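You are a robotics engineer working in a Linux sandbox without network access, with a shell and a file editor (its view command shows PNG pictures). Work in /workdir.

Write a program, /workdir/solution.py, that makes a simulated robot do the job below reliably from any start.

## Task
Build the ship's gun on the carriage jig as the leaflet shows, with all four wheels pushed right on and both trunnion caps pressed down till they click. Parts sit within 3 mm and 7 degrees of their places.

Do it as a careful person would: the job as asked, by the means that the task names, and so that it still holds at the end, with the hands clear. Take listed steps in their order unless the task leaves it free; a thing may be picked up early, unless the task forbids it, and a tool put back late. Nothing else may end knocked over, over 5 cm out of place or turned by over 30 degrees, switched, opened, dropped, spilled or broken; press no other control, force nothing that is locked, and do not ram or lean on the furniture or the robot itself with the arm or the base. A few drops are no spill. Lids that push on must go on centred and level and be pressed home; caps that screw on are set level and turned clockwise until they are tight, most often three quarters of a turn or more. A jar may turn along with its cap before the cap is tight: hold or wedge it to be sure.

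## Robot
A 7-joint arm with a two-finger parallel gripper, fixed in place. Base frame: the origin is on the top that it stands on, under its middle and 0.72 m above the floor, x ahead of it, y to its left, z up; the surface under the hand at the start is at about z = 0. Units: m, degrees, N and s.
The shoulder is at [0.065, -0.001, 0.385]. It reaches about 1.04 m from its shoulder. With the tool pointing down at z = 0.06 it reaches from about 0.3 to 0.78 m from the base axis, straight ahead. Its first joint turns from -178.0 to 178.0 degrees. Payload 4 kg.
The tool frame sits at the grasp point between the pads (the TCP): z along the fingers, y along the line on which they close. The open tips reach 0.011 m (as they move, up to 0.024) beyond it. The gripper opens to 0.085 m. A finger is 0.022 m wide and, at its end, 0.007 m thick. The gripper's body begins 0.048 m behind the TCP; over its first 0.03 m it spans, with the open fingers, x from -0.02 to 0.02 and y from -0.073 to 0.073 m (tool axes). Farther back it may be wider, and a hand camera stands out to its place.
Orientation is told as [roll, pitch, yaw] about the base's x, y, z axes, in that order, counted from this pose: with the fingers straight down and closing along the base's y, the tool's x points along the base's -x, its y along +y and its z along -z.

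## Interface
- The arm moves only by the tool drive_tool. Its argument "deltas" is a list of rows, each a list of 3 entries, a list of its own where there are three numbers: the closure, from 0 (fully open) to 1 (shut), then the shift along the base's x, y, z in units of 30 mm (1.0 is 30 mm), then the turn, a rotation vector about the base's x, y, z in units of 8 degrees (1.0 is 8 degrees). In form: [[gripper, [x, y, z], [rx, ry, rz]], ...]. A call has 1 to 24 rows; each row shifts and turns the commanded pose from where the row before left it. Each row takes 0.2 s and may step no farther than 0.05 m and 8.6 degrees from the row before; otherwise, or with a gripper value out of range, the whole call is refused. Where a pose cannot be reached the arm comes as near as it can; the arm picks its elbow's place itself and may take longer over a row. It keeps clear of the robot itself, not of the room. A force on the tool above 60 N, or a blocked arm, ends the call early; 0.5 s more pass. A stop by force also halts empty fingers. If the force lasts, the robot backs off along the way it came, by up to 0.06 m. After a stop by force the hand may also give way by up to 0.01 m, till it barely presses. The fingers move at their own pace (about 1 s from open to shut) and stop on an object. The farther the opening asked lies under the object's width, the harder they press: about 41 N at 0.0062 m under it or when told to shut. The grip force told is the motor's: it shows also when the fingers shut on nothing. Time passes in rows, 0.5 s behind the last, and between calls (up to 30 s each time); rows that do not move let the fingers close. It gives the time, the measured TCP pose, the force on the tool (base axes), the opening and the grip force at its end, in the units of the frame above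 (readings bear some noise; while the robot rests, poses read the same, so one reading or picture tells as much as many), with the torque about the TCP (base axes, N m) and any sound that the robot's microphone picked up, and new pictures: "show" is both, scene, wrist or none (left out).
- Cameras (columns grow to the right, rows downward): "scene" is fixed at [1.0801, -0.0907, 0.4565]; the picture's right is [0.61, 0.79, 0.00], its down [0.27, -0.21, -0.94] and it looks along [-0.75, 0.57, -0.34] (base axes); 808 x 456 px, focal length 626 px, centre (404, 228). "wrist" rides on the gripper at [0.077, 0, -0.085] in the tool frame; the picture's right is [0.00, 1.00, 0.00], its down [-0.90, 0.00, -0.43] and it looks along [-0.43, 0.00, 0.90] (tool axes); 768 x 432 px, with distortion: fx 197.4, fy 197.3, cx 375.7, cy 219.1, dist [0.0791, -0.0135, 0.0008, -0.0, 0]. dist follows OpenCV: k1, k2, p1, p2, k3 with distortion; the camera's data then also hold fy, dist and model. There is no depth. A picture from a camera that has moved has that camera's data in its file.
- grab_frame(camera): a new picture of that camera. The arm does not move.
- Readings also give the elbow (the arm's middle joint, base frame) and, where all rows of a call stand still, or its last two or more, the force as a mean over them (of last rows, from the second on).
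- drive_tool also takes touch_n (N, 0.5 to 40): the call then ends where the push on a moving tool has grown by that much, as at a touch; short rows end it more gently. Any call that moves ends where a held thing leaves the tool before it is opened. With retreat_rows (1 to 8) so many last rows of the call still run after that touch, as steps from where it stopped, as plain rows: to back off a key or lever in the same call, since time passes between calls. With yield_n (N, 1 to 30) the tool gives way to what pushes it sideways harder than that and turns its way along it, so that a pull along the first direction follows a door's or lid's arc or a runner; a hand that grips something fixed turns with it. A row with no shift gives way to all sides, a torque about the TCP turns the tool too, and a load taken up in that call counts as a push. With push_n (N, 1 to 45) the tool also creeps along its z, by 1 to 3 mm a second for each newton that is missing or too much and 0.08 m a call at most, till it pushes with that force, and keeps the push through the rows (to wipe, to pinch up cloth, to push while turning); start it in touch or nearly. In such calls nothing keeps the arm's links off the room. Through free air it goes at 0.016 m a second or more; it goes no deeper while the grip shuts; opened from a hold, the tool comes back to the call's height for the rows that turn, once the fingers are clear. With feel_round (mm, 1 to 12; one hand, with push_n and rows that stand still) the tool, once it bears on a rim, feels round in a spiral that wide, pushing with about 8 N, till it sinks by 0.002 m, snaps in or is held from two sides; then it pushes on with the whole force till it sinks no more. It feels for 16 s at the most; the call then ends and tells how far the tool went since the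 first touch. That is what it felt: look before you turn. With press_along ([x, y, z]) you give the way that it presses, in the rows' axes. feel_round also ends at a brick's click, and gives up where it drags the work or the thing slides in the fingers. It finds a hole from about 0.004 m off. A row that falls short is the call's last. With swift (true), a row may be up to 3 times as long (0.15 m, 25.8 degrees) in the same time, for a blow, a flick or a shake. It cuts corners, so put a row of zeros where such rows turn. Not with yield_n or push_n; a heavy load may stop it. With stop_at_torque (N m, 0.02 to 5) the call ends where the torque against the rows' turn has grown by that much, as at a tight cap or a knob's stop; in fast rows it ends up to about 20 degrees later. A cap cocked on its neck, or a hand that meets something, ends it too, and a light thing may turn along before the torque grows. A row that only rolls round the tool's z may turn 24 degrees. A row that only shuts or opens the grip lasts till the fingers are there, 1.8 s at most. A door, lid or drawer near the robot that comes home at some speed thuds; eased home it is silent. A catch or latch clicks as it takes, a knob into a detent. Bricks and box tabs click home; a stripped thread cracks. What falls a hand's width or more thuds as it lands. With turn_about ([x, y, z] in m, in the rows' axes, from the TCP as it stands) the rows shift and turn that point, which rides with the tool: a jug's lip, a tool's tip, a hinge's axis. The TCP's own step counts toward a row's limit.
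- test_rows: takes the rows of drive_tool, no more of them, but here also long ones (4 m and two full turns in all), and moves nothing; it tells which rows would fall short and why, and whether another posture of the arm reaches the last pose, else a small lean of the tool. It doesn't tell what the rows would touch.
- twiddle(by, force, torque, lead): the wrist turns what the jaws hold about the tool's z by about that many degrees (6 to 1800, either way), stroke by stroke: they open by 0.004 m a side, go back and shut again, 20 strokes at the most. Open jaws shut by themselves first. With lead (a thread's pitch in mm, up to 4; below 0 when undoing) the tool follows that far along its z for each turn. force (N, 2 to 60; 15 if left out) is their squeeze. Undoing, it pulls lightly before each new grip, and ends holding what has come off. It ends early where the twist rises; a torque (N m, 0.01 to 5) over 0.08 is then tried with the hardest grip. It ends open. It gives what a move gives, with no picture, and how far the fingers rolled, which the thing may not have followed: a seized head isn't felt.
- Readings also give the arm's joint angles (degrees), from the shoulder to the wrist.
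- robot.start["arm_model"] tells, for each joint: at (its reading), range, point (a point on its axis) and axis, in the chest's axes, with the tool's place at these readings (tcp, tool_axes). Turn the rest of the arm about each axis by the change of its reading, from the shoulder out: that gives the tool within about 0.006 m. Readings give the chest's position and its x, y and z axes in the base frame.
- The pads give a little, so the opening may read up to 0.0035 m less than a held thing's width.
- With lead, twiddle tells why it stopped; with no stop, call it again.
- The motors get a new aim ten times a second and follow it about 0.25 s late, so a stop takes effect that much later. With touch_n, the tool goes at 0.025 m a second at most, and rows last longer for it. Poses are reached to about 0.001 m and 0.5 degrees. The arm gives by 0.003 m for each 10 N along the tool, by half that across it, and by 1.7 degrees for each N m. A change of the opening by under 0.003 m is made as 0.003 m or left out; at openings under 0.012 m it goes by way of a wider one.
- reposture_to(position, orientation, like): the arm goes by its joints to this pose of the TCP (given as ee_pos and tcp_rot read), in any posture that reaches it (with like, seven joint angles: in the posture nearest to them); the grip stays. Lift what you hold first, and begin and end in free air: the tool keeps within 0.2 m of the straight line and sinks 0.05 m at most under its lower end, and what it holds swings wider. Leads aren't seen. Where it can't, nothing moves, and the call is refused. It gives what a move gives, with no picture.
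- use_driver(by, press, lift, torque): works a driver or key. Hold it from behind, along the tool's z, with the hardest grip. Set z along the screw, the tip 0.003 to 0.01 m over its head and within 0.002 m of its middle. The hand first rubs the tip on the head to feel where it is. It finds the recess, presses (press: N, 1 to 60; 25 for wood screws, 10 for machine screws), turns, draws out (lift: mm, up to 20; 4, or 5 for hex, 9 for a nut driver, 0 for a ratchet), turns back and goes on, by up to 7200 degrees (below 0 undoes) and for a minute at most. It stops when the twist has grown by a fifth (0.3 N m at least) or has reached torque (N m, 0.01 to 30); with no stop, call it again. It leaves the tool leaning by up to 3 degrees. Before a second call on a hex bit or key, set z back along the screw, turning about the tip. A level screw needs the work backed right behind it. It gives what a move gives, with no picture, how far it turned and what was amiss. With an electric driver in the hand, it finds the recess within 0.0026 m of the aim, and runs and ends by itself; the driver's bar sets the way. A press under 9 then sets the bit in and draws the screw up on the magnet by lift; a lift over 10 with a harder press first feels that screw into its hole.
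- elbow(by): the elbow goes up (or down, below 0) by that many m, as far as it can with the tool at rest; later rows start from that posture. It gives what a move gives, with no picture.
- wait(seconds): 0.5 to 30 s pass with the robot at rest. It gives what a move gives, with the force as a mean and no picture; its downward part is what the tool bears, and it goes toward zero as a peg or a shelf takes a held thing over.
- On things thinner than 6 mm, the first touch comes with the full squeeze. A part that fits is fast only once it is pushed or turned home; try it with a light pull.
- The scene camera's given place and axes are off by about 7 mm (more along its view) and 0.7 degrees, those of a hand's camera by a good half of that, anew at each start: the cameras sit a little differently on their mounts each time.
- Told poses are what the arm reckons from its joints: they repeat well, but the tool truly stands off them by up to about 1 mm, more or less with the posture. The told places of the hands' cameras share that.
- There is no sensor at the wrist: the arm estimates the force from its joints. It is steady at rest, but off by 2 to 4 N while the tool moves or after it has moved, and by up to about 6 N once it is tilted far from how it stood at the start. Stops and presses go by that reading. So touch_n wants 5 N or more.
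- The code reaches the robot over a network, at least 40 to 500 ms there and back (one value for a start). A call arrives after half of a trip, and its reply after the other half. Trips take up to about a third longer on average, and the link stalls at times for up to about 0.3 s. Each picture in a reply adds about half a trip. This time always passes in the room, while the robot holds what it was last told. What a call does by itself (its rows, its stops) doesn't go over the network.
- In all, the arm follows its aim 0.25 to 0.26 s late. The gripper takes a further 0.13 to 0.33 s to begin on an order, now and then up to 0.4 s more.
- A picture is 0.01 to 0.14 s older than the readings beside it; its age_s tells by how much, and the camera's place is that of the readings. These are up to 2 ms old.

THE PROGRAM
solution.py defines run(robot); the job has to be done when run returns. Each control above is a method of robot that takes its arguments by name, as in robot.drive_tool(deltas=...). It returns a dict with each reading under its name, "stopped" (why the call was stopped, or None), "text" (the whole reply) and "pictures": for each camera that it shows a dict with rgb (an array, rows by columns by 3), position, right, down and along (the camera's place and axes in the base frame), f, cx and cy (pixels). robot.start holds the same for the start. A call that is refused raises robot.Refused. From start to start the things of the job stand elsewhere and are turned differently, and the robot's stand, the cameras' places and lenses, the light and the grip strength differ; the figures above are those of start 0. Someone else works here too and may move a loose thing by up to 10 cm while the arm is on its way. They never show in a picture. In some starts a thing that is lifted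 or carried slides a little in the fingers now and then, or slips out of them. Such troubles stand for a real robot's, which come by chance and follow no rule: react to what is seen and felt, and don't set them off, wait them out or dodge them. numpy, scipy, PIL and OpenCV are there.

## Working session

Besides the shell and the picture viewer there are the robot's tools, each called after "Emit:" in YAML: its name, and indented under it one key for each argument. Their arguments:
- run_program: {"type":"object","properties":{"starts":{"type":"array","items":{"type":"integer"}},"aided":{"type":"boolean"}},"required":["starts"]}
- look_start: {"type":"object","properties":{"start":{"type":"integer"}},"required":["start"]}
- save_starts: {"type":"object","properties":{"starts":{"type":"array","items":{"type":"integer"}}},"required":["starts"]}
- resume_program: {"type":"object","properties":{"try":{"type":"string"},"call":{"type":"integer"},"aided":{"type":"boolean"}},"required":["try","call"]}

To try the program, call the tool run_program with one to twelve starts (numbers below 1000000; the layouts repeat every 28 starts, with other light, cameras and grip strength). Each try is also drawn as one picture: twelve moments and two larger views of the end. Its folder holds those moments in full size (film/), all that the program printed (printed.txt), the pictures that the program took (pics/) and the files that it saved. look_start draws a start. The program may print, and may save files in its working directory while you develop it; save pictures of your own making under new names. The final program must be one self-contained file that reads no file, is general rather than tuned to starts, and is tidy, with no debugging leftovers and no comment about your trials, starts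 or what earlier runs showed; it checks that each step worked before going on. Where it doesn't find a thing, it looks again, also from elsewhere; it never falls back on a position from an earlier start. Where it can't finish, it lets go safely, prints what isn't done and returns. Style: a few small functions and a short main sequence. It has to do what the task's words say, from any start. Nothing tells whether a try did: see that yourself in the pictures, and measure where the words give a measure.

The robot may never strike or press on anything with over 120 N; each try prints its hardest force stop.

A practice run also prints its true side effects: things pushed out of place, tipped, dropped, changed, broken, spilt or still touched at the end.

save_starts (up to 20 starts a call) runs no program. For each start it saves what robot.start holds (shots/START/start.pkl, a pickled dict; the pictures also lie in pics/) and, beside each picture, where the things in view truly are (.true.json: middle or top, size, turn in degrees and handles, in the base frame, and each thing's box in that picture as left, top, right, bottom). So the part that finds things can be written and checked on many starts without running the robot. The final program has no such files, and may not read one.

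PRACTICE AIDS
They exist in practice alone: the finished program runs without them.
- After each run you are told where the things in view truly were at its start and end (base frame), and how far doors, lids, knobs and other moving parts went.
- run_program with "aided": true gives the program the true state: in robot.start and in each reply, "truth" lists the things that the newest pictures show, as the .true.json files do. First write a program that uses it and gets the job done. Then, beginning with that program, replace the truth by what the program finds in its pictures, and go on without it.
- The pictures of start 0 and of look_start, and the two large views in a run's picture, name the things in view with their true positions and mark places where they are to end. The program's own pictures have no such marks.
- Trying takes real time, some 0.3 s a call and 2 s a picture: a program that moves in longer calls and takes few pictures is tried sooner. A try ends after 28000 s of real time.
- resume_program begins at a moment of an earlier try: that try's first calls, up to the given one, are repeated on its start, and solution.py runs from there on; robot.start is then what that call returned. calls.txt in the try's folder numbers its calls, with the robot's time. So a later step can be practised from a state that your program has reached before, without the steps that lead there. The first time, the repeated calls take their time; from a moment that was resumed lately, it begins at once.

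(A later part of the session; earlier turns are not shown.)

```bash
cd /workdir && cat src/d_fit.py
```

```text
# ---------------------------------------------------------------- finding parts

# Each colour's tint against the mat's (red over green, green over blue, brightness), and spread.
COLOURS = {
    "mat": ((0.0, 0.0, -0.1), (0.06, 0.06, 0.6)),
    "pale": ((0.15, 0.14, 0.45), (0.06, 0.07, 0.4)),
    "black": ((0.19, 0.08, -0.9), (0.06, 0.07, 0.35)),
    "wood": ((0.57, 0.43, -0.4), (0.12, 0.12, 0.7)),
    "red": ((0.9, 0.21, -0.6), (0.2, 0.09, 0.7)),
    "yellow": ((0.34, 0.73, 0.2), (0.12, 0.19, 0.7)),
}


def classify(view, mat):
    """Gives the view a map for each colour: how likely each pixel is to be of it."""
    tint = view.tint - mat
    odds = {name: (1 + (((tint - np.float32(mean)) / np.float32(spread)) ** 2).sum(2) / 6) ** -4
            for name, (mean, spread) in COLOURS.items()}
    total = sum(odds.values()) + 1e-5
    view.likeness = {name: odd / total for name, odd in odds.items()}


def silhouette(view, shape, pose):
    mask = np.zeros(view.clear.shape, np.uint8)
    eye = apply(inv(pose), view.camera[:3, 3])
    faces = apply(pose, shape.faces[((eye - shape.faces[:, 0]) * shape.normals).sum(1) > 0])
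    faces = faces[(apply(inv(view.camera), faces)[..., 2] > 15).all(1)]
    for face in (view.project(faces) * 16).astype(np.int32):
        cv2.fillConvexPoly(mask, face, 1, shift=4)
    return mask


def behind_board(eye, points, board):
    """Which points lie beside the board, and so low that its edge hides them from the eye."""
    eye, points = apply(inv(board), eye), apply(inv(board), points)
    crossings = points + (eye - points) * points[:, 2:].clip(None, 0) / (points[:, 2:] - eye[2])
    return (abs(crossings[:, :2]) < BOARD_HALF).all(1) & (abs(points[:, :2]) > BOARD_HALF).any(1)


def hidden(eye, points, parts):
    """Which points have a face of one of the parts between them and the eye."""
    rays, covered = points - eye, np.zeros(len(points), bool)
    for part in parts:
        if part.kind is FIXTURES:
            covered |= behind_board(eye, points, part.pose)
        shape, towards = part.kind.shape, part.middle - eye
        near = np.flatnonzero(norm(np.cross(unit(rays), towards)) < shape.radius)
        local = rays[near] @ part.pose[:3, :3]
        faces = shape.faces - apply(inv(part.pose), eye)
        depth = (faces[:, 0] * shape.normals).sum(1)
        faces, normals, depth = faces[depth < 0], shape.normals[depth < 0], depth[depth < 0]
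        hit = local @ normals.T < depth - 0.25
        for k in range(3):
            hit &= local @ np.cross(faces[:, k - 1], faces[:, k]).T <= 0
        covered[near] |= hit.any(1)
    return covered


def visible_edges(view, part, others):
    """The part's edge points in sight, their outward normals in the picture, and which outline it."""
    shape, eye = part.kind.shape, view.camera[:3, 3]
    to_eye = unit(apply(inv(part.pose), eye) - shape.edge)
    left, right = (to_eye * shape.left).sum(1), (to_eye * shape.right).sum(1)
    outline = (left > 0) != (right > 0)
    pick = np.flatnonzero(outline | (shape.sharp & (np.minimum(left, right) > 0.2)))
    points = apply(part.pose, shape.edge[pick])
    pick = pick[view.sees(points) & ~hidden(eye, points, [part, *others])] if len(pick) else pick
    pixels, ahead, outward = (view.project(apply(part.pose, shape.edge[pick] + 0.1 * way[pick]))
                              for way in (0 * shape.along, shape.along, shape.left + shape.right))
    normals = unit(ahead - pixels) @ [[0, 1], [-1, 0]]
    normals *= np.where(((outward - pixels) * normals).sum(1) < 0, -1, 1)[:, None]
    return shape.edge[pick], pixels, normals, outline[pick]


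def match_edges(view, part, others, reach):
    """Looks across each of the part's edges, up to reach pixels, for the edge in the picture.

    Returns the edge points, the pixels found, the normals, a weight and the distance of each.
    """
    points, pixels, normals, outline = visible_edges(view, part, others)
    if len(points) == 0:
        return points, pixels, normals, np.zeros(0), np.zeros(0)
    steps = np.arange(-reach - 2, reach + 2.1, 0.5)
    line = pixels[:, None] + steps[:, None] * normals[:, None]
    strip = line[:, :, None] + np.array([-0.8, 0, 0.8])[:, None] * (normals @ [[0, 1], [-1, 0]])[:, None, None]
    rgb = sample(view.rgb, strip).mean(2)
    change = (rgb[:, 2:] - rgb[:, :-2]) @ [[2, 0, 0.4], [-2, 2, 0.4], [0, -2, 0.2]]
    strength = norm(change)[:, 3:-3] / (rgb.mean((1, 2))[:, None] + 20)
    likeness = sample(view.likeness[part.kind.colour], line)
    inner, outer = likeness[:, :-8], likeness[:, 8:]
    fitting = np.where(outline[:, None], (0.1 + inner) * (1 - 0.6 * outer), 0.6 * inner * outer)
    fitting *= sample(view.clear, line[:, 8:]) * sample(view.clear, line[:, :-8])
    summit = (strength >= np.roll(strength, 1, 1)) & (strength >= np.roll(strength, -1, 1))
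    summit[:, [0, -1]] = False
    worth = summit * np.minimum(strength / 0.15, 1.5) * fitting * np.exp(-(steps[4:-4] / reach) ** 2)
    rows, best = np.arange(len(points)), worth.argmax(1).clip(1, worth.shape[1] - 2)
    place, height = peaks(strength[rows[:, None], best[:, None] + [-1, 0, 1]])
    distance = steps[4] + 0.5 * (best + place - 1)
    weight = summit[rows, best] * fitting[rows, best] * np.clip((height - 0.03) / 0.12, 0, 1)
    return points, pixels + distance[:, None] * normals, normals, weight, distance


def moved(parts, motion):
    return [Part(part.kind, motion @ part.pose) for part in parts]


def fit(parts, views, others, spread, frame=None, reaches=(6, 3, 2)):
    """The motion that lays the edges of the parts, moved as one, on those in the views.

    The spread is how far they may be off, along and about the axes of the frame.
    """
    frame = shift(*parts[0].middle) if frame is None else frame
    values, back = np.zeros(6), inv(frame)
    for reach in reaches:
        copies = moved(parts, frame @ nudge(values) @ back)
        matches, tolerance = [], reach / 5
        for view, (part, copy) in itertools.product(views, zip(parts, copies)):
            rest = [other for other in copies if other is not copy] + others
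            points, pixels, normals, weight, _ = match_edges(view, copy, rest, reach)
            matches.append((view, apply(back @ part.pose, points), pixels, normals,
                            np.sqrt(weight * 250 / max(len(weight), 120))))

        def errors(step):
            pose, rows = frame @ nudge(values + step), [(values + step) / spread]
            for view, points, pixels, normals, scale in matches:
                miss = ((view.project(apply(pose, points)) - pixels) * normals).sum(1) / tolerance
                rows.append(scale * np.sign(miss) * tolerance * np.sqrt(np.log1p(miss ** 2)))
            return np.concatenate(rows)

        values = values + least_squares(errors, np.zeros(6), method="lm", max_nfev=70,
                                        xtol=1e-3, ftol=1e-4).x
    return frame @ nudge(values) @ back


def refit(part, views, others, spread=(8, 8, 4, 8, 8, 10), frame=None, reaches=(6, 3, 2)):
    """A copy of the part, fitted to the views, and its support."""
    copy = Part(part.kind, fit([part], views, others, spread, frame, reaches) @ part.pose)
    return copy, support(copy, views, others)


def visible_skin(view, part, others):
    """Points on the part that the view shows, and their share of those that face it."""
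    shape, eye = part.kind.shape, view.camera[:3, 3]
    points = apply(part.pose, shape.skin[:300])
    facing = (unit(eye - points) * (shape.skin_normals[:300] @ part.pose[:3, :3].T)).sum(1) > 0.3
    shown = facing & view.sees(points) & ~hidden(eye, points, [part, *others])
    return points[shown], shown.sum() / facing.sum()


def visibility(part, views, others):
    return max((visible_skin(view, part, others)[1] for view in views), default=0)


def in_sight(part, views, others):
    return visibility(part, views, others) > 0.35


def support(part, views, others):
    """How well the views bear out the part's pose, from 0 to 1."""
    edges = filled = count = 0
    for view in views:
        *_, weight, distance = match_edges(view, part, others, 2)
        points = visible_skin(view, part, others)[0]
        if len(weight) > 10 and len(points) > 5:
            edges += (np.minimum(weight / 0.4, 1) * np.exp(-(distance / 0.9) ** 2)).sum()
            filled += sample(view.likeness[part.kind.colour], view.project(points)).mean() * len(weight)
            count += len(weight)
    return edges * filled / max(count, 1) ** 2


def group_support(parts, views, others):
    rests = [others + [other for other in parts if other is not part] for part in parts]
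    return np.average([support(part, views, rest) for part, rest in zip(parts, rests)],
                      weights=[visibility(part, views, rest) + 1e-6 for part, rest in zip(parts, rests)])


def sweep(group, views):
    """Rough motions on the board that lay the colours of the jig and its load on those in view."""
    jig, ticks = group[0], np.arange(-126, 127, 6)
    shifts = np.array([(x, y, 0) for x in ticks for y in ticks])
    rim = [(x, y, 0) for x in range(-84, 85, 14) for y in range(-60, 61, 12) if abs(x) == 84 or abs(y) == 60]
    marks, found = [("mat", apply(jig.pose, rim))], []
    for part in group:
        points = apply(part.pose, part.kind.shape.skin[:250 if part is jig else 50])
        marks.append((part.kind.colour, points[~hidden(jig.middle + 900 * Z, points, group)]))
    for yaw in range(-48, 49, 6):
        spin = jig.pose @ turn(Z, yaw) @ inv(jig.pose)
        votes = sum(sample(view.likeness[colour] * view.clear,
                           view.project(apply(spin, points) + shifts[:, None])).sum(1)
                    for view in views for colour, points in marks if len(points))
        found.append((votes.max(), shift(*shifts[votes.argmax()]) @ spin))
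    return [motion for _, motion in sorted(found, key=lambda pair: -pair[0])[:4]]


def unexplained(view, colour, others, area):
    """Where the view shows a colour, within an area, that the other parts don't account for.

    Also gives the mask of the pixels that count.
    """
    counts = np.zeros(view.clear.shape, np.uint8)
    rim = np.vstack([np.linspace(a, b, 30) for a, b in zip(area, np.roll(area, -1, 0))])
    rim = rim[apply(inv(view.camera), rim)[:, 2] > 15]
    if len(rim):
        cv2.fillPoly(counts, [view.project(rim).astype(np.int32)], 1)
    for other in others:
        mask = silhouette(view, other.kind.shape, other.pose)
        if other.kind.colour == colour:
            counts[cv2.dilate(mask, np.ones((5, 5))) > 0] = 0
        else:
            counts[(mask > 0) & (view.likeness[colour] < 0.5)] = 0
    counts = counts * view.clear
    return view.likeness[colour] * counts, counts


def patches(views, kind, others, area, heights=(5, 13, 20)):
    """The places where the views agree on a patch of the kind's colour, the largest first."""
    cell, low, high = 2.0, area.min(0) - 20, area.max(0) + 20
    ground = np.dstack(np.meshgrid(np.arange(low[0], high[0], cell), np.arange(low[1], high[1], cell)))
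    levels = np.concatenate([np.insert(ground, 2, low[2] + 20 + z, axis=2) for z in heights])
    votes, voters = 0, 1e-12
    for view in views:
        likeness, counts = unexplained(view, kind.colour, others, area)
        pixels = view.project(levels)
        weight = view.sees(levels) / norm(levels - view.camera[:3, 3]) ** 3
        votes, voters = votes + weight * sample(likeness, pixels), voters + weight * sample(counts, pixels)
    agreed = (votes / (voters + 500.0 ** -3)).reshape(-1, *ground.shape[:2]) > 0.6
    mask = cv2.morphologyEx(agreed.any(0).astype(np.uint8), cv2.MORPH_OPEN, np.ones((3, 3)))
    _, labels, stats, _ = cv2.connectedComponentsWithStats(mask)
    sides = np.sort(kind.shape.high - kind.shape.low)
    return [levels[(agreed & (labels == k)).reshape(levels.shape[:2])].mean(0) for k in np.argsort(-stats[:, 4])
            if k and 0.2 * sides[0] * sides[2] < stats[k, 4] * cell ** 2 < 5 * sides[1] * sides[2]]


def best_views(views, place, count):
    """The views that show a place and its surroundings best."""
    ring = place + corners(-20, 20, -20, 20, 0, 0)
    return sorted((view for view in views if view.sees(ring).mean() > 0.4),
                  key=lambda view: norm(view.camera[:3, 3] - place) / view.sees(ring).mean() ** 2)[:count]


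def lying_at(kind, rest, yaw, place, floor):
    """The pose of a part that lies one way, with its middle over a place."""
    pose = turn(Z, yaw) @ rest
    middle = apply(pose, kind.shape.middle)
    return shift(*(place - middle)[:2], floor - apply(pose, kind.shape.hull)[:, 2].min()) @ pose


def guesses(view, kind, place, floor, evidence):
    """For each way of lying, the poses whose silhouettes cover the evidence best."""
    poses = []
    for rest in kind.rests:
        scored = []
        for yaw in np.arange(0, 360, 6 if kind.shape.radius > 55 else 12):
            pose = lying_at(kind, rest, yaw, place, floor)
            mask = np.pad(silhouette(view, kind.shape, pose), 100)
            x, y, w, h = cv2.boundingRect(mask)
            if w == 0:
                continue
            inside = mask[y - 4:y + h + 4, x - 4:x + w + 4].astype(np.float32)
            rim = cv2.dilate(inside, np.ones((7, 7))) - inside
            scores = cv2.matchTemplate(evidence[y - 24:y + h + 24, x - 24:x + w + 24],
                                       inside - rim, cv2.TM_CCORR)
            _, score, _, at = cv2.minMaxLoc(scores)
            middle = apply(pose, kind.shape.middle)
            target = view.on_level(view.project(middle) + at - 20, middle[2])
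            scored.append((score, yaw, shift(*(target - middle)) @ pose))
        scored.sort(key=lambda guess: -guess[0])
        for score, _, pose in scored:
            if sum(rest is r for r, _, _ in poses) < 3 and not any(
                    rest is r and norm(difference(kind, p, pose)[3:]) < 30 for r, _, p in poses):
                poses.append((rest, score, pose))
    top = max((score for _, score, _ in poses), default=0)
    return [pose for _, score, pose in poses if score > 0.55 * top > 0]


def difference(kind, a, b):
    """The least offset between two poses of a part, its symmetry allowed for."""
    least = min((offset(a, b @ twin) for twin in kind.twins), key=lambda d: norm(d[3:]))
    if kind is WHEELS:
        axis = (inv(a) @ b)[:3, 1]
        least[3:] = np.degrees(np.cross(Y, axis * np.sign(axis[1] + 1e-9)))
        least[3:] *= np.degrees(np.arccos(min(abs(axis[1]), 1))) / (norm(least[3:]) + 1e-9)
    return least


def merit(found):
    """The support of a fitted part, with a bonus for standing upright."""
    part, score = found
    return score * (1.13 if part and max((part.pose @ twin)[2, 2] for twin in part.kind.twins) > 0.9 else 1)


def identify(kind, place, floor, views, others, area):
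    """The part of this kind that best explains the views around a place, and its support."""
    views = best_views(views, place, 3)
    if not views:
        return None, 0
    likeness, counts = unexplained(views[0], kind.colour, others, area)
    evidence = np.pad((2 * likeness - counts).astype(np.float32), 100)
    fits = [refit(Part(kind, pose), views, others, reaches=(9, 6, 3, 2))
            for pose in guesses(views[0], kind, place, floor, evidence)]
    return max(fits, key=merit, default=(None, 0))


def tumbled(kind, place, floor, views, others, area):
    """Poses near a place, turned any way, at which the part's skin has its colour in all views."""
    random, shape, count = np.random.default_rng(0), kind.shape, 400
    points, maps = shape.skin[:100] - shape.middle, []
    for view in views:
        likeness, counts = unexplained(view, kind.colour, others, area)
        maps.append((2 * likeness - counts).astype(np.float32))

    def worth(spins, places, maps):
        clouds = points @ spins.transpose(0, 2, 1) + places[:, None]
        return (sum(sample(image, view.project(clouds)).mean(1) for view, image in zip(views, maps))
                - 0.1 * (floor - clouds[..., 2].min(1)).clip(0))

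    spins, places = Rotation.from_quat(random.normal(size=(count, 4))).as_matrix(), np.tile(place, (count, 1))
    for blur, degrees, step in ((6, 14, 4), (3, 7, 2), (1.5, 3, 1)):
        blurred = [cv2.GaussianBlur(image, (0, 0), blur) for image in maps]
        scores = worth(spins, places, blurred)
        for _ in range(40):
            new_spins = Rotation.from_rotvec(random.normal(0, degrees, (count, 3)), degrees=True).as_matrix() @ spins
            new_places = places + random.normal(0, step, (count, 3))
            new_scores = worth(new_spins, new_places, blurred)
            better = new_scores > scores
            spins[better], places[better], scores[better] = new_spins[better], new_places[better], new_scores[better]
    poses = []
    for index in np.argsort(-scores):
        pose = shift(*places[index])
        pose[:3, :3] = spins[index]
        pose = pose @ shift(*-shape.middle)
        if len(poses) < 14 and all(norm(difference(kind, old, pose)[3:]) > 25 for old in poses):
            poses.append(pose)
    return poses


def identify_tumbled(kind, place, floor, views, others, area):
    """The same as identify, for a part that leans on something or lies on top of it."""
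    views = best_views(views, place, 4)
    fits = [refit(Part(kind, pose), views, others, (6, 6, 6, 12, 12, 12), reaches=(6, 4, 3, 2))
            for pose in (tumbled(kind, place, floor, views, others, area) if views else ())]
    return max(fits, key=merit, default=(None, 0))
```

```bash
cd /workdir && cat src/e_bench.py
```

```text
# ---------------------------------------------------------------- the bench

FOUND = 0.38


def room_shape(board):
    """What stands around the work: table, board, leaflet, walls and the robot's own stand."""
    leaflet = [(x, y, z) for x in (-340, 340) for y, z in ((172, -9), (318, 262), (430, 262), (430, -9))]
    around = [corners(-900, 900, -900, 900, -300, -9), corners(-340, 340, -165, 165, -100, 0), leaflet,
              corners(590, 900, -900, 900, -9, 900), corners(-900, 900, 570, 900, -9, 900)]
    stand = [corners(-110, 122, -135, 222, 58, 100), corners(-105, 105, -105, 105, 0, 450),
             corners(-100, -30, 135, 205, 0, 900)]
    return Solids([apply(board, piece) for piece in around] + stand)


def resting(part, levels):
    """The part set flat in the nearest way, on the nearest of the levels."""
    up = part.pose[2, :3]
    rest = max((rest[2, :3] for rest in part.kind.rests), key=lambda rest: rest @ up)
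    axis = np.cross(part.pose[:3, :3] @ rest, Z)
    tilt = turn(unit(axis), np.degrees(np.arctan2(norm(axis), rest @ up)))
    pose = shift(*part.middle) @ tilt @ shift(*-part.middle) @ part.pose
    drop = min(np.subtract(levels, apply(pose, part.kind.shape.hull)[:, 2].min()), key=abs)
    return Part(part.kind, shift(z=drop) @ pose)


def apart(a, b):
    """How far any point of a part is from its place in another pose of that part."""
    hull = a.kind.shape.hull
    return norm(apply(nudge(difference(a.kind, a.pose, b.pose)), hull) - hull).max()


class Bench:
    """Keeps track of the board and the parts, and moves the hand about clear of them."""

    def __init__(self, robot):
        self.arm = Arm(robot)
        self.mount = self.camera_seat = self.mat = None
        self.board = self.room = None
        self.parts, self.held, self.clicked = [], None, set()

    # ---- what is known

    def of_kind(self, kind):
        return [part for part in self.parts if part.kind is kind]

    def others(self, *parts):
        return [Part(FIXTURES, self.board)] + [part for part in self.parts if part not in parts]

    @property
    def jig(self):
        return self.of_kind(JIGS)[0]

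    def lacks(self, kind):
        return len(self.of_kind(kind)) < kind.count

    def in_seat(self, seat):
        return next((part for part in self.parts if part.seat is seat), None)

    def seats_to_do(self):
        return [seat for seat in SEATS
                if self.in_seat(seat) is None or (seat.kind is CAPS and seat not in self.clicked)]

    def area(self, kind):
        """The corners of the area in which a part of this kind may lie."""
        x, y, z = (335, 160, 0) if kind is JIGS else (470, 207, -BOARD_THICKNESS)
        return apply(self.board, [(-x, -y, z), (x, -y, z), (x, y, z), (-x, y, z)])

    def floor(self, places):
        return BOARD_THICKNESS * (abs(apply(inv(self.board), places)[..., :2]) < BOARD_HALF).all(-1)

    def is_on_jig(self, part):
        return not self.lacks(JIGS) and (abs(apply(inv(self.jig.pose), part.middle)[:2]) < (85, 62)).all()

    def is_built_in(self, part):
        covers = self.of_kind(COVERED_BY.get(part.kind))
        return part.seat in self.clicked or bool(part.seat and any(cover.seat for cover in covers))

    def obstacles(self, *spared):
        return Cloud(np.vstack([apply(part.pose, part.kind.shape.hull) for part in self.others(*spared)]))

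    def clearance(self, tool, solids, obstacles, enough=15):
        """How far solids that ride on the tool are from the room and from the obstacles."""
        room = self.room.distances(apply(tool, solids.points)).min()
        return room if room < 0 else min(room, solids.distance(obstacles, tool, enough))

    # ---- moving

    def load(self):
        """The solids that ride on the tool, and the obstacles that they have to keep clear of."""
        hand = hand_shape(round(self.arm.gap))
        if not self.held:
            return hand, self.obstacles()
        part, grip = self.held
        box = corners(*np.c_[part.kind.shape.low, part.kind.shape.high].ravel())
        return Solids(hand.pieces + [apply(inv(grip.tool), box)]), self.obstacles(part)

    def way_to(self, goal):
        """A path up, across and down to a pose, as low as the things on the way allow, if any."""
        arm, load = self.arm, self.load()
        ends = [(end[:2, 3], self.clearance(end, *load) - 1.5) for end in (arm.aim, goal)]

        def is_clear(pose):
            wanted = min(14, *(room + 0.4 * norm(pose[:2, 3] - place) for place, room in ends))
            return arm.kinematics.within_reach(pose) and self.clearance(pose, *load) > wanted

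        spin = arm.spin_to(goal)
        for height in min(arm.aim[2, 3], goal[2, 3]) + np.array([0, 15, 30, 50, 75, 100, 140, 200]):
            up, over = (arm.kinematics.drawn_in(shift(z=max(0, height - end[2, 3])) @ end)
                        for end in (arm.aim, goal))
            legs = [(arm.aim, up, 0), (up, over, spin), (over, goal, 0)]
            if all(is_clear(pose) for a, b, spun in legs for pose in arm.route(a, b, 12, spun)):
                routes = [arm.route(a, b, 30, spun) for a, b, spun in legs]
                return [pose for route in routes for pose in route + route[-1:]] or [goal]
        return None

    def travel(self, goal):
        self.arm.unflip(self.board[:3, 3])
        path = self.way_to(goal)
        if path is None:
            raise Mishap("there is no clear way")
        if not self.arm.follow(path):
            self.check_hold()
            raise Mishap("the arm was stopped on its way")

    def check_hold(self):
        if self.held:
            part, grip = self.held
            part.pose = self.arm.pose @ inv(grip.tool)
            if self.arm.is_empty:
                self.held = None
                self.parts.remove(part)
                self.arm.open_to(min(self.arm.gap + 12, grip.width + 6))
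                raise Mishap(f"the {part.kind.name} slipped out of the fingers")

    def usable(self, poses):
        """Those of the poses that are in easy reach and well clear of everything."""
        load = self.load()
        return (pose for pose in poses
                if self.clearance(pose, *load) > 15 and self.arm.kinematics.strain(pose) < 1.5)

    # ---- looking

    def snap(self):
        """A new view. Once the camera is calibrated, it also tells where the hand truly is."""
        view = View(self.arm.picture(), self.arm.told, self.arm.gap)
        if self.mat is None:
            view.mask_hand()
        else:
            self.prepare(view)
            self.arm.correct(view.tool)
        return view

    def prepare(self, view):
        view.camera, view.tool = view.told @ self.camera_seat, view.told @ inv(self.mount)
        view.mask_hand()
        view.camera = register(view, self.board, self.mat)
        view.tool = view.camera @ inv(self.mount @ self.camera_seat)
        classify(view, self.mat)

    def visit(self, choices):
        """A view from the first pose of each choice that can be got to."""
        views = []
        for poses in choices:
            pose = next(filter(self.way_to, self.usable(poses)), None)
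            if pose is not None:
                self.travel(pose)
                views.append(self.snap())
        return views

    def look_at(self, place, spin=None, height=55):
        """Views of a place from close by, one from each side."""
        spin = lean_and_spin(self.arm.aim)[1] if spin is None else spin
        outward = np.cross(unit(place * [1, 1, 0] - 60 * X), Z)
        stands = [shift(*place + (height + rise) * Z) @ turn(outward, lean) @ turn(Z, spin + extra)
                  for rise in (0, 40, 90) for lean in (0, 15, -15, 30, -30)
                  for extra in (0, 30, -30, 60, -60, 90, -90, 180)]
        return self.visit([stand @ shift(30, side) @ DOWN for stand in stands] for side in (-45, 45))

    def look_round(self, place):
        """Views of a place from close by, with the hand turned across the jig both ways."""
        yaw = heading(self.jig.pose[:3, 0])
        return [view for side in (-90, 90) for view in self.look_at(place, yaw + side)]

    def find_bench(self):
        """Finds the board, in the scene camera's picture or else by looking round."""
        arm = self.arm
        arm.move(shift(z=max(0, 340 - arm.aim[2, 3])) @ arm.aim)
        board = find_board(View(arm.picture("scene")))
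        for _ in range(4):
            if board is not None:
                over = (board @ shift(0, -20, 320) @ turn(Z, spin) @ shift(30) @ DOWN for spin in (-90, 90))
                arm.swing(min(over, key=arm.kinematics.strain))
            view = self.snap()
            seen = find_board(view)
            if seen is not None and board is not None and norm((seen - board)[:3, 3]) < 120:
                self.board, self.room = seen, room_shape(seen)
                return view
            board = seen
            if seen is None:
                arm.swing(shift(*arm.aim[:3, 3]) @ turn(Z, heading(arm.aim[:3, 0]) + 270) @ DOWN)
        raise Unfinished("the board was not found")

    def overview(self, height=150, along=0):
        """Views of the whole board, with the hand turned and leaning in several ways."""
        stops = [(-190, -90, 0), (0, -90, 20), (190, -90, 0), (190, 90, 0), (0, 90, -20), (-190, 90, 0),
                 (0, 0, 15), (0, 180, 15), (0, 0, -15), (0, 180, -15)]
        poses = [next(self.usable(
            self.board @ shift((x + along) * share, -30, height) @ turn(Z, spin + extra)
            @ shift(30) @ turn(Y, lean) @ DOWN
            for share in (1, 0.75, 0.5) for extra in (0, 30, -30)), None) for x, spin, lean in stops]
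        poses = sorted((pose for pose in poses if pose is not None), key=self.arm.kinematics.winding)
        return self.visit([pose] for pose in poses)

    def survey(self):
        """Finds the board, calibrates the hand's camera on it, and finds the parts."""
        views = [self.find_bench(), *self.overview()]
        self.camera_seat, self.board, error = calibrate(views, self.board, mat_tint(views, self.board))
        if error > 0.5:
            raise Unfinished("the camera could not be calibrated on the board")
        self.room, self.mat = room_shape(self.board), mat_tint(views, self.board)
        self.mount = find_mount(views)
        for view in views:
            self.prepare(view)
        self.search(views)
        if any(map(self.lacks, KINDS)):
            self.take_stock()

    def search(self, views):
        """Adds those of the missing parts that the views show, in their seats or loose."""
        for kind in KINDS:
            while self.lacks(kind) and (self.find_seated(kind, views) or self.find_loose(kind, views)):
                pass

    def find_seated(self, kind, views):
        for seat in SEATS:
            if seat.kind is kind and self.in_seat(seat) is None and not self.lacks(JIGS):
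                part = Part(kind, self.jig.pose @ seat.pose, seat)
                if in_sight(part, views, self.others()) and self.sits(part, views, FOUND):
                    self.parts.append(part)
                    return True
        return False

    def find_loose(self, kind, views):
        others, area = self.others(), self.area(kind)
        found = [identify(kind, place, self.floor(place), views, others, area)
                 for place in patches(views, kind, others, area)[:8]]
        return any([self.adopt(pair, views) for pair in sorted(found, key=merit, reverse=True) if self.lacks(kind)])

    def hunt(self, kind, views):
        """Looks closely at patches of a missing part's colour, in case it has come to lie askew."""
        others, area = self.others(), self.area(kind)
        for place in patches(views, kind, others, area, range(5, 110, 9))[:3]:
            close = self.look_round(place + 15 * Z)
            found = [finder(kind, place, self.floor(place), close + views, others, area)
                     for finder in (identify, identify_tumbled)]
            note("  hunt", kind.name, place, [round(float(score), 2) for _, score in found])
            if self.adopt(max(found, key=lambda pair: pair[1]), close + views):
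                return

    def adopt(self, found, views):
        """Adds a part that has been found, if the views bear it out better than any other in its place."""
        part, score = found
        if merit(found) < FOUND:
            return False
        views = best_views(views, part.middle, 4)
        for other in [other for other in self.parts if norm(part.middle - other.middle) < 9]:
            if other.seat or other.kind in (JIGS, part.kind) or support(other, views, self.others(other)) > 0.85 * score:
                return False
            self.parts.remove(other)
        if part.kind is JIGS and part.pose[:3, 0] @ self.board[:3, 0] < 0:
            part.pose = part.pose @ FLIP
        self.parts.append(self.refine(part, views, self.others())[0])
        return True

    def take_stock(self):
        """Checks where everything is, and looks for what is missing, from nearer if need be."""
        for height, shifts in ((150, (0,)), (100, (-70, 70)), (170, (-120, 120))):
            views = [view for along in shifts for view in self.overview(height, along)]
            if not self.lacks(JIGS):
                self.locate_jig(best_views(views, self.jig.middle, 5))
            for part in [part for kind in KINDS[:0:-1] for part in self.of_kind(kind)]:
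                if in_sight(part, views, self.others(part)):
                    self.recheck(part, views)
            self.search(views)
            if any(map(self.lacks, KINDS)) and not self.lacks(JIGS):
                views += self.look_round(self.jig.middle + 60 * Z)
                self.search(views)
                for kind in filter(self.lacks, KINDS):
                    self.hunt(kind, views)
            if not any(map(self.lacks, KINDS)):
                return

    def refine(self, part, views, others):
        """A copy of a loose part, fitted to the views, and its support.

        It lies flat unless it rolls, or there is something for it to lean on.
        """
        free, score = refit(part, views, others)
        hull = apply(free.pose, part.kind.shape.hull)
        around = cKDTree(np.vstack([apply(other.pose, other.kind.shape.hull) for other in others]))
        floors = set(self.floor(hull))
        propped = len(floors) > 1 or around.query(hull)[0].min() < 4
        raised = BOARD_THICKNESS + (JIG_BASE if self.is_on_jig(free) else CAP_POSTS)
        flat = resting(free, [*floors, raised] if propped else [*floors])
        if part.kind is not BARRELS and (apart(flat, free) < 6 or not propped):
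            flat, flat_score = refit(flat, views, others, (4, 4, 0.01, 0.01, 0.01, 5), reaches=(4, 3, 2))
            if flat_score > (0.75 if propped else 0.45) * score:
                return flat, max(score, flat_score)
        return free, score

    def sits(self, part, views, least=FOUND / 3):
        """Whether the views bear out that a part is in its seat, rather than close by or gone."""
        others = self.others(part)
        views = sorted(views, key=lambda view: -visible_skin(view, part, others)[1]
                       / norm(view.camera[:3, 3] - part.middle))[:4]
        seated = support(part, views, others)
        seen, score = refit(part, views, others, (2, 2, 2, 3, 3, 3))
        note("  check", part.seat.name, difference(part.kind, part.pose, seen.pose), "apart", apart(part, seen), "seated", seated, "free", score)
        slack = 4 if self.is_built_in(part) else 7 if part.kind is CAPS else 2.5
        return score > least and (apart(part, seen) < slack or seated > 0.7 * score)

    def is_tipped(self, cheek, views):
        """Whether the views show that the tail of a fitted cheek has risen."""
        others, tail = self.others(cheek), (-50, 0, 16)
        seen, score = refit(cheek, views, others, (2, 2, 2, 3, 3, 2), cheek.pose @ shift(50))
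        note(None, "tail", apply(seen.pose - cheek.pose, tail)[2], score)
        return score > max(0.25, 1.2 * support(cheek, views, others)) and apply(seen.pose - cheek.pose, tail)[2] > 1.8

    def recheck(self, part, views, afresh=False):
        """Fits a part to new views. Returns whether it is still there; if not, it is forgotten."""
        if self.is_built_in(part) or part.seat and self.sits(part, views):
            return True
        others, views = self.others(part), best_views(views, part.middle, 4)
        seen, score = self.refine(part, views, others)
        if afresh:
            rival, _ = identify(part.kind, part.middle, self.floor(part.middle), views, others, self.area(part.kind))
            if rival:
                rival = self.refine(rival, views, others)
                if merit(rival) > 1.08 * merit((seen, score)):
                    note("  rival", apart(rival[0], seen), score, rival[1])
                    seen, score = rival
        part.pose, part.seat = seen.pose, None
        if score < FOUND:
            note("  lost", part.kind.name, score)
            self.parts.remove(part)
        return score >= FOUND

    def fit_jig(self, views, spared=None, start=SAME):
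        """The motion that fits the jig, and all that sits on it, to the views, and its support."""
        group = [self.jig] + [part for part in self.parts if part.seat and part is not spared]
        others = self.others(*group)
        motion = fit(moved(group, start), views, others, (4, 4, 0.02, 0.01, 0.01, 3)) @ start
        return motion, group_support(moved(group, motion), views, others)

    def jig_stays(self, view):
        """Whether a view shows the jig where it is thought to be."""
        motion, score = self.fit_jig([view])
        change = offset(self.jig.pose, motion @ self.jig.pose)
        note("  stays", change[[0, 1, 5]], score)
        return score > 0.15 and norm(change[:3]) < 1.3 and norm(change[3:]) < 1.2

    def locate_jig(self, views, spared=None):
        """Finds the jig, with all that sits on it, in new views."""
        group = [self.jig] + [part for part in self.parts if part.seat]
        fits = [self.fit_jig(views, spared)]
        if fits[0][1] < FOUND and views:
            fits += [self.fit_jig(views, spared, start) for start in sweep(group, views)]
        motion, score = max(fits, key=lambda found: found[1])
        note("  jig", offset(self.jig.pose, motion @ self.jig.pose)[[0, 1, 5]], score, len(fits))
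        if score < 0.2:
            raise Mishap("the jig is not where it was")
        for part in group:
            part.pose = motion @ part.pose
```

```bash
cd /workdir && cat src/f_plan.py src/g_job.py
```

```text
# ---------------------------------------------------------------- choosing a grip

APPROACH = 32


@dataclass(eq=False)
class Plan:
    """A grip, the twin of the part that it takes, the way out, the pose to put it in, and the openings."""
    cost: float
    grip: Grip
    twin: np.ndarray
    out: np.ndarray
    goal: np.ndarray
    open_before: float
    open_after: float


def lean_cost(pose):
    return (np.degrees(np.arccos(np.clip(-pose[..., 2, 2], -1, 1))) / 18) ** 2


def pose_cost(bench, part, pose, grip, way, obstacles):
    """The cost of gripping a part at a pose, and the opening to use there.

    The open hand comes or goes along its fingers; with the part it goes or comes by the way.
    """
    def least_room(gap, tools):
        room = 3.0
        for tool in tools:
            if room > 0.9:
                room = min(room, bench.clearance(tool, hand_shape(round(gap)), obstacles, room))
        return room

    tool, kinematics = pose @ grip.tool, bench.arm.kinematics
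    along_fingers = [tool @ shift(z=-APPROACH * t) for t in (0, 0.4, 1)]
    along_way = [shift(*way * t) @ tool for t in (0, 0.4, 1)]
    if all(map(kinematics.within_reach, along_fingers + along_way)):
        shut = least_room(grip.width, along_way)
        for spare in (14, 9, 6) if shut > 0.9 else ():
            room = min(shut, least_room(grip.width + spare, along_fingers))
            if room > min(shut - 0.3, 0.3 + spare / 9):
                strain = max(map(kinematics.strain, (tool, along_fingers[-1], along_way[-1])))
                return 0.6 * (3 - room) + (14 - spare) / 8 + strain, grip.width + spare
    return np.inf, 0


def cheapest(bench, part, poses, grip, way, obstacles, limit):
    """Of the poses of a part, the one at which a grip costs least: cost, index and opening."""
    leans, best = lean_cost(poses @ grip.tool), (np.inf, None, 0)
    for index in np.argsort(leans):
        if leans[index] >= min(limit, best[0] - 0.2, 11):
            break
        cost, gap = pose_cost(bench, part, poses[index], grip, way, obstacles)
        if cost + leans[index] < best[0]:
            best = cost + leans[index], index, gap
    return best


def is_blocked(bench, part, way):
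    """Whether a part, shifted along a way, would run into another."""
    shape = part.kind.shape
    core = apply(part.pose, shape.skin - 2.2 * shape.skin_normals)[:1500]
    others = cKDTree(np.vstack([apply(other.pose, other.kind.shape.hull) for other in bench.others(part)[1:]]))
    hits = [(others.query(core + way * t, distance_upper_bound=1)[0] < 1).sum() for t in np.linspace(0, 1, 9)]
    return max(hits) > 2 * hits[0] + 3


def way_out(bench, part):
    """How to take a part from where it is: off its stub, upwards, or out from under another."""
    x, y, z = apply(inv(bench.jig.pose), part.middle)
    if part.kind is WHEELS and np.hypot(abs(x) - 44, z - 35) < 3.5 and 30 < abs(y) < 50:
        return bench.jig.pose[:3, 1] * (np.sign(y) * 60 - y)
    ways = [20 * Z] + [20 * turn(Z, yaw)[:3, 0] + rise * Z for rise in (20, 4) for yaw in range(0, 360, 30)]
    return next((way for way in ways if not is_blocked(bench, part, way)), None)


def plan_move(bench, part, goals, way, firm):
    """The best way to take a part to one of the goals, coming in by the way; None if there is none."""
    kind, obstacles, out, best = part.kind, bench.obstacles(part), way_out(bench, part), None
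    if out is None:
        return None
    starts, goals = part.pose @ np.array(kind.twins), np.array(goals)
    options = [(grip.cost, lean_cost(starts @ grip.tool).min(), lean_cost(goals @ grip.tool).min(), grip)
               for grip in kind.grips if grip.firm or not firm]
    for cost, start_lean, goal_lean, grip in sorted(options, key=lambda option: sum(option[:3])):
        limit = (best.cost - 0.25 if best else 30) - cost
        if start_lean + goal_lean >= limit:
            break
        putting, goal, after = cheapest(bench, part, goals, grip, way, obstacles, limit - start_lean)
        taking, twin, before = cheapest(bench, part, starts, grip, out, obstacles, limit - putting)
        if taking + putting < limit:
            best = Plan(cost + taking + putting, grip, kind.twins[twin], out, goals[goal], before, after)
    return best


def free_spot(bench, part):
    """A clear place on the board, in easy reach and not far from the jig."""
    obstacles = bench.obstacles(part).samples[:, :2]
    spots = apply(bench.board, [(x, y, 0) for x in range(-240, 241, 20) for y in range(-110, 111, 20)])
    return max(spots, key=lambda spot: min(norm(obstacles - spot[:2]).min() - part.kind.shape.radius, 45)
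               - abs(norm(spot[:2] - [60, 0]) - 500) / 8 - norm(spot - part.middle) / 30)


def resting_places(bench, part):
    """For each way of lying, upright first, the part's poses on a free spot."""
    spot = free_spot(bench, part)
    return [np.array([lying_at(part.kind, rest, yaw, spot, BOARD_THICKNESS) for yaw in range(0, 360, 30)])
            for rest in part.kind.rests]


def plan_regrip(bench, part):
    """A move to a free spot, from where the part is easier to take: upright if that can be."""
    plans = (plan_move(bench, part, goals, 20 * Z, firm=False) for goals in resting_places(bench, part))
    return next(filter(None, plans), None)


def plan_release(bench):
    """A pose on a free spot in which the held part can be put down, and the opening to use."""
    part, grip = bench.held
    for goals in resting_places(bench, part):
        _, index, gap = cheapest(bench, part, goals, grip, 20 * Z, bench.obstacles(part), np.inf)
        if index is not None:
            return goals[index], gap
    return lying_at(part.kind, part.pose, 0, free_spot(bench, part), BOARD_THICKNESS), grip.width + 12


def plan_drag(bench, part):
    """A pose of the shut fingers on top of a part, and a level shift that draws it into the open."""
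    hull, obstacles = apply(part.pose, part.kind.shape.hull), bench.obstacles(part)
    around, hand, kinematics = cKDTree(obstacles.points), hand_shape(0), bench.arm.kinematics

    def openness(way):
        beyond = (abs(apply(inv(bench.board), part.middle + way)[:2]) - BOARD_HALF + 30).clip(0)
        return sum(np.sort(around.query(hull + way * t)[0])[:80].mean().clip(0, 25) for t in (0.3, 1)) - beyond.sum()

    ways = sorted((40 * turn(Z, yaw)[:3, 0] for yaw in range(0, 360, 20)), key=openness, reverse=True)
    for way in (way for way in ways[:6] if not is_blocked(bench, part, way)):
        for ahead, lean, spin in itertools.product((0, 4, 8, 11), (0, 15, 30), (0, 180, 90, -90)):
            place = part.middle[:2] + unit(way)[:2] * ahead
            top = hull[norm(hull[:, :2] - place) < 12, 2].max(initial=0)
            tool = (shift(*place, top) @ turn(Z, heading(way)) @ turn(Y, lean) @ turn(Z, spin)
                    @ DOWN @ shift(z=-tip(0)))
            poses = [shift(z=25) @ tool] + [shift(*way * t - Z) @ tool for t in np.linspace(0, 1, 6)]
            if (all(bench.clearance(pose, hand, obstacles) > 1.5 for pose in poses)
                    and max(kinematics.strain(poses[1]), kinematics.strain(poses[-1])) < 3):
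                return tool, way
    return None


# ---------------------------------------------------------------- handling parts

ON_PINS = 3.2


def top_of(part):
    return np.r_[part.middle[:2], apply(part.pose, part.kind.shape.hull)[:, 2].max()]


def confirm(bench, part, views, afresh=False):
    """Fits a loose part to close views. It must be where the plan had it."""
    planned = Part(part.kind, part.pose)
    if not bench.recheck(part, views, afresh):
        raise Mishap(f"the {part.kind.name} is not where it was")
    if apart(planned, part) > 4:
        raise Replan()
    part.pose = planned.pose @ nudge(difference(part.kind, planned.pose, part.pose))


def pick_up(bench, part, plan):
    arm, grip = bench.arm, plan.grip
    part.pose = part.pose @ plan.twin
    views = bench.look_at(top_of(part), lean_and_spin(part.pose @ grip.tool)[1])
    confirm(bench, part, views, afresh=True)
    arm.open_to(plan.open_before)
    bench.travel(part.pose @ grip.tool @ shift(z=-APPROACH))
    last, others = bench.snap(), bench.others(part)
    if in_sight(part, [last], others) and support(part, [last], others) < FOUND / 2:
        confirm(bench, part, [last])
    confirm(bench, part, views + [last])
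    tool = part.pose @ grip.tool
    arm.settle(tool @ shift(z=-14), 0.9, tool[:3, 2])
    arm.move(tool, 3, touch_n=8)
    if offset(arm.pose, tool)[2] > 2.5:
        raise Mishap(f"the fingers met something above the {part.kind.name}")
    arm.settle(tool, 0.6, tool[:3, 1])
    arm.open_to(grip.width - (3.5 if part.kind is CAPS and grip.firm else 7))
    if arm.is_empty or not -4 < arm.gap - grip.width < 2.5:
        arm.open_to(plan.open_before)
        raise Mishap(f"the fingers missed the {part.kind.name}")
    error = offset(tool, bench.snap().tool)
    bench.held = part, Grip(grip.tool @ nudge(error * [1, 0, 1, 0, 1, 0]), grip.width, 0, grip.firm)
    note("picked", part.kind.name, error, arm.gap, arm.reply["gripper_force"])
    arm.move(shift(*plan.out) @ arm.aim, 10)
    bench.check_hold()


def sight(bench):
    """Looks at where the held part sits in the fingers, as it may have slid. Returns the view."""
    part, grip = bench.held
    view = bench.snap()
    bench.check_hold()
    part.pose, others = view.tool @ inv(grip.tool), bench.others(part)
    if in_sight(part, [view], others):
        pads = view.tool @ shift(z=tip(grip.width) - 4)
        downhill = pads @ turn(Y, np.degrees(np.arctan2(-pads[2, 0], -pads[2, 2])))
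        slides = [refit(Part(part.kind, shift(*slide * downhill[:3, 2]) @ part.pose), [view], others,
                        (0.2, 0.3, 2, 0.4, 1, 0.4), downhill, (3, 2)) for slide in (0, 3, 6, 9)]
        slid, score = max(slides, key=lambda found: found[1] - 0.01 * apart(part, found[0]))
        turned, turned_score = refit(part, [view], others, (2, 1, 2, 1, 12, 1), pads, (9, 6, 3, 2))
        note("  slid", in_hand(view, part, slid), score, "wide", in_hand(view, part, turned), turned_score, "TRUE", true_in_hand(view, part))
        part.pose = turned.pose if turned_score > max(1.5 * score, FOUND) else slid.pose
        grip.tool = inv(part.pose) @ view.tool
    return view


def push(bench, tool, heights, limit):
    """Steps down over a pose till something clicks or the force reaches a limit. Returns the height.

    The arm swerves under load, and the cheeks tip easily towards the muzzle, so each step steers back.
    """
    arm, clicks, free = bench.arm, bench.arm.clicks, bench.arm.force
    steer = bias = -0.3 * bench.jig.pose[:3, 0]
    for height in heights:
        arm.move(shift(*steer + height * Z) @ tool, 1.5)
        place = (arm.pose - tool)[:3, 3]
        note("  push", height, place @ bench.jig.pose[:3, :3], (arm.force - free) @ bench.jig.pose[:3, :3], steer @ bench.jig.pose[:3, :3])
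        if arm.clicks > clicks or norm(arm.force - free) > limit:
            break
        steer = steer + 0.6 * (bias - place * [1, 1, 0])
        steer = unit(steer) * min(norm(steer), 1.2 + 0.25 * max(0, place[2] - height))
    return place[2]


def insert(bench, seat, twin):
    """Slides the held part into a seat on the jig. Where it catches, it is wiggled in."""
    arm, (part, grip) = bench.arm, bench.held
    entry, clicks = part.kind.entry, arm.clicks

    def tool(height, aside=(0, 0, 0)):
        return bench.jig.pose @ shift(*seat.way * height + aside) @ seat.pose @ twin @ grip.tool

    def way():
        return bench.jig.pose[:3, :3] @ seat.way

    def height():
        bench.check_hold()
        note("  at", apply(inv(bench.jig.pose), (arm.pose @ inv(grip.tool))[:3, 3]) - seat.pose[:3, 3], arm.force)
        return (arm.pose - tool(0))[:3, 3] @ way()

    def is_home():
        return height() < (ON_PINS if seat.kind is CAPS else 1.2) or arm.clicks > clicks

    def offered_up():
        bench.travel(tool(entry + 18))
        if bench.jig_stays(sight(bench)):
            arm.move(tool(entry + 4), 8)
            return bench.jig_stays(sight(bench))
        return False

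    def wiggle(radius):
        before = height()
        level = max(before - (2.5 if seat.kind is CAPS else 5), -4)
        arm.follow([tool(level, radius * turn(Z, yaw)[:3, 0]) for yaw in range(0, 720, 60)] + [tool(level)])
        if not is_home() and height() < before - 0.7:
            wiggle(radius)

    for radius in (1.1, 1.5, 2, 2.5):
        if offered_up():
            arm.settle(tool(entry + 1.5), 0.45, way())
            if seat.kind is CAPS:
                push(bench, tool(0), np.arange(6, -1, -1.5), 6)
            else:
                arm.move(tool(-3), 1.5, touch_n=14)
            if seat.kind is WHEELS:
                bench.locate_jig([bench.snap()])
            elif not is_home():
                wiggle(radius)
            if is_home():
                return
            arm.move(shift(*way() * (entry + 18 - height())) @ arm.aim, 8)
        arm.move(shift(z=50) @ arm.aim, 20)
        bench.locate_jig(bench.look_at(bench.jig.middle + 70 * Z))
    raise Mishap(f"the {seat.name} did not go in")


def let_go(bench, gap):
    arm, (part, grip) = bench.arm, bench.held
    part.pose, bench.held = arm.pose @ inv(grip.tool), None
    arm.open_to(gap)
    arm.move(arm.aim @ shift(z=-APPROACH), 12)


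def set_down(bench, goal, gap):
    """Puts the held part on the board, and looks at how it has come to lie."""
    part, grip = bench.held
    bench.travel(shift(z=20) @ goal @ grip.tool)
    sight(bench)
    bench.arm.move(shift(z=-5) @ goal @ grip.tool, 1.5, touch_n=6)
    bench.check_hold()
    let_go(bench, gap)
    part.pose = goal
    if not bench.recheck(part, bench.look_at(top_of(part))):
        raise Mishap(f"the {part.kind.name} did not stay as it was put down")


def drag(bench, part, tool, way):
    """Draws a part along under the shut finger tips, and looks at how it has come to lie."""
    arm = bench.arm
    note("drag", part.kind.name, part.middle, way, lean_and_spin(tool))
    arm.open_to(0)
    bench.travel(shift(z=20) @ tool)
    arm.move(shift(z=-8) @ tool, 1.5, touch_n=6)
    arm.move(shift(z=-1.5) @ arm.aim)
    note("  on top", (arm.pose - tool)[:3, 3], arm.force)
    arm.move(shift(*way) @ arm.aim, 4)
    note("  dragged", (arm.pose - tool)[:3, 3], arm.force)
    arm.move(shift(z=25) @ arm.aim, 8)
    part.pose = shift(*way) @ part.pose
    if not bench.recheck(part, bench.look_at(top_of(part)), afresh=True):
        raise Mishap(f"the {part.kind.name} did not follow the fingers")


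def poise(bench, part, spots):
    """Brings the shut finger tips over one of the spots on a fitted part. Returns the pose of touch."""
    arm, obstacles = bench.arm, bench.obstacles(part)
    outward = -np.sign(part.seat.pose[1, 3])
    tools = [part.pose @ shift(*spot) @ turn(X, outward * lean) @ turn(Z, spin) @ DOWN @ shift(z=-tip(0))
             for spot in spots for lean in (0, 10, 20) for spin in (0, 90, -90, 180)]
    tool = min(tools, key=lambda tool: arm.kinematics.strain(tool) + 4 * lean_cost(tool)
               - 4 * bench.clearance(tool, hand_shape(0), obstacles, 2.5))
    arm.open_to(0)
    bench.travel(shift(z=18) @ tool)
    if not bench.jig_stays(bench.snap()):
        bench.locate_jig(bench.look_at(bench.jig.middle + 70 * Z))
        raise Replan()
    arm.settle(shift(z=7.5) @ tool, 0.6)
    return tool


def press_cap(bench, cap):
    """Feels whether a cap is on its pins, and presses it, harder and harder, till it clicks."""
    arm, clicks = bench.arm, bench.arm.clicks
    tool = poise(bench, cap, [(0, -np.sign(cap.seat.pose[1, 3]), CAP.high[2])])
    height = push(bench, tool, np.arange(6, -2, -1.5), 6)
    if height < ON_PINS and arm.clicks == clicks:
        height = push(bench, tool, np.arange(-3, -28, -1.5), 40)
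    arm.move(shift(z=25) @ tool, 5)
    if arm.clicks == clicks:
        if height > 1:
            cap.seat = None
            raise Mishap("the trunnion cap did not go down")
        print(f"the {cap.seat.name} is down, but it did not click as it was pressed")
    bench.clicked.add(cap.seat)
    check_fit(bench, cap)


def press_cheek(bench, cheek):
    """Presses down the tail of a cheek that has tipped and jammed."""
    side = np.sign(cheek.seat.pose[1, 3])
    tool = poise(bench, cheek, [(x, side * y, z) for x, z in ((-37, 23), (-21, 31)) for y in (2, 4)])
    push(bench, tool, np.arange(6, -10, -1.5), 15)
    bench.arm.move(shift(z=25) @ tool, 5)


def look_over(bench, look, place, spared=None):
    """Views of a place on the gun. A cheek that they show tipped is righted first."""
    for _ in range(3):
        views = look(place)
        bench.locate_jig(views, spared)
        tipped = [cheek for cheek in bench.of_kind(CHEEKS) if cheek.seat and bench.is_tipped(cheek, views)]
        if not tipped:
            break
        for cheek in tipped:
            press_cheek(bench, cheek)
    return views


def check_fit(bench, part):
    name, views = part.seat.name, look_over(bench, bench.look_at, top_of(part), part)
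    if not bench.recheck(part, views) or part.seat is None:
        raise Mishap(f"the {name} is not in its place")


# ---------------------------------------------------------------- the job

def move_aside(bench, parts):
    """Moves the first of the parts that can be taken to a free spot, or else drags it into the open."""
    for part in parts:
        plan = plan_regrip(bench, part)
        if plan:
            note("regrip", part.kind.name, plan.cost, offset(DOWN, plan.grip.tool), plan.open_before, plan.open_after)
            pick_up(bench, part, plan)
            set_down(bench, plan.goal, plan.open_after)
            return
        confirm(bench, part, bench.look_at(top_of(part)), afresh=True)
        plan = plan_drag(bench, part)
        if plan:
            drag(bench, part, *plan)
            return
    raise Mishap(f"there is no way to take the {parts[0].kind.name}")


def fit_part(bench, seat):
    """Fits a loose part into a seat, or else moves what stands in the way of that."""
    jig, kind, arm = bench.jig, seat.kind, bench.arm
    loose = [part for part in bench.parts if part.seat is None and part is not jig]
    fitting = [part for part in loose if part.kind is kind]
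    strays = [part for part in loose if bench.is_on_jig(part)]
    if not fitting:
        raise Mishap(f"no {kind.name} is in sight")
    way = jig.pose[:3, :3] @ seat.way * (kind.entry + 18)
    goals = [jig.pose @ seat.pose @ twin for twin in kind.twins]
    plans = [(plan_move(bench, part, goals, way, True), part) for part in fitting if strays in ([], [part])]
    plan, part = min(plans, key=lambda p: p[0].cost if p[0] else np.inf, default=(None, None))
    if plan is None:
        neighbours = [other for other in loose
                      if any(0 < norm(other.middle - part.middle) < 90 for part in fitting)]
        move_aside(bench, strays + fitting + neighbours)
        return
    note("plan", seat.name, plan.cost, offset(DOWN, plan.grip.tool), plan.open_before, plan.open_after)
    twin, clicks = inv(jig.pose @ seat.pose) @ plan.goal, arm.clicks
    pick_up(bench, part, plan)
    insert(bench, seat, twin)
    let_go(bench, plan.open_after)
    part.seat, part.pose = seat, jig.pose @ seat.pose
    if arm.clicks > clicks:
        bench.clicked.add(seat)
    check_fit(bench, part)


def passes_inspection(bench):
    """Checks the whole gun from both sides. A part that is out of place loses its seat."""
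    views = look_over(bench, bench.look_round, bench.jig.middle + 50 * Z)
    for part in [part for part in bench.parts if part.seat and in_sight(part, views, bench.others(part))]:
        if not bench.is_built_in(part):
            bench.recheck(part, views)
        elif not bench.sits(part, views):
            name, part.seat = part.seat.name, None
            raise Unfinished(f"the {name} has shifted, and is locked in by other parts")
    return not bench.seats_to_do()


def clear_hand(bench):
    """Puts down what the hand holds, and lifts it clear."""
    arm = bench.arm
    try:
        if bench.held:
            set_down(bench, *plan_release(bench))
    except Mishap as mishap:
        print(mishap)
    if bench.held:
        arm.move(shift(z=-arm.aim[2, 3]) @ arm.aim, 3, touch_n=6)
        let_go(bench, min(arm.gap + 12, FULL_GAP))
    arm.move(arm.aim @ shift(z=-15), 8)
    arm.move(shift(z=max(0, 170 - arm.aim[2, 3])) @ arm.aim, 15)


def build(bench):
    """Fills the seats in their order, takes stock after each mishap, and inspects the gun at the end."""
    tries, shaken = collections.Counter(), False
    while True:
        seat = next(iter(bench.seats_to_do()), None)
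        tries[seat] += 1
        if tries[seat] > 12:
            raise Unfinished(f"the {seat.name} could not be fitted" if seat else "the gun could not be checked")
        try:
            if shaken or bench.lacks(JIGS):
                clear_hand(bench)
                bench.take_stock()
                note([part.kind.name + ("*" if part.seat else "") for part in bench.parts])
                shaken = False
            elif seat is None:
                if passes_inspection(bench):
                    return
            elif bench.in_seat(seat):
                press_cap(bench, bench.in_seat(seat))
            else:
                fit_part(bench, seat)
        except Replan:
            note("replan")
        except Mishap as mishap:
            print(mishap)
            shaken = True


def run(robot):
    bench = Bench(robot)
    try:
        bench.survey()
        note([part.kind.name + ("*" if part.seat else "") for part in bench.parts])
        build(bench)
        print("The gun is built.")
    except (Mishap, Unfinished, robot.Refused) as trouble:
        print(f"Stopped: {trouble}. Not fitted:", ", ".join(seat.name for seat in bench.seats_to_do()) or "none")
    clear_hand(bench)
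```

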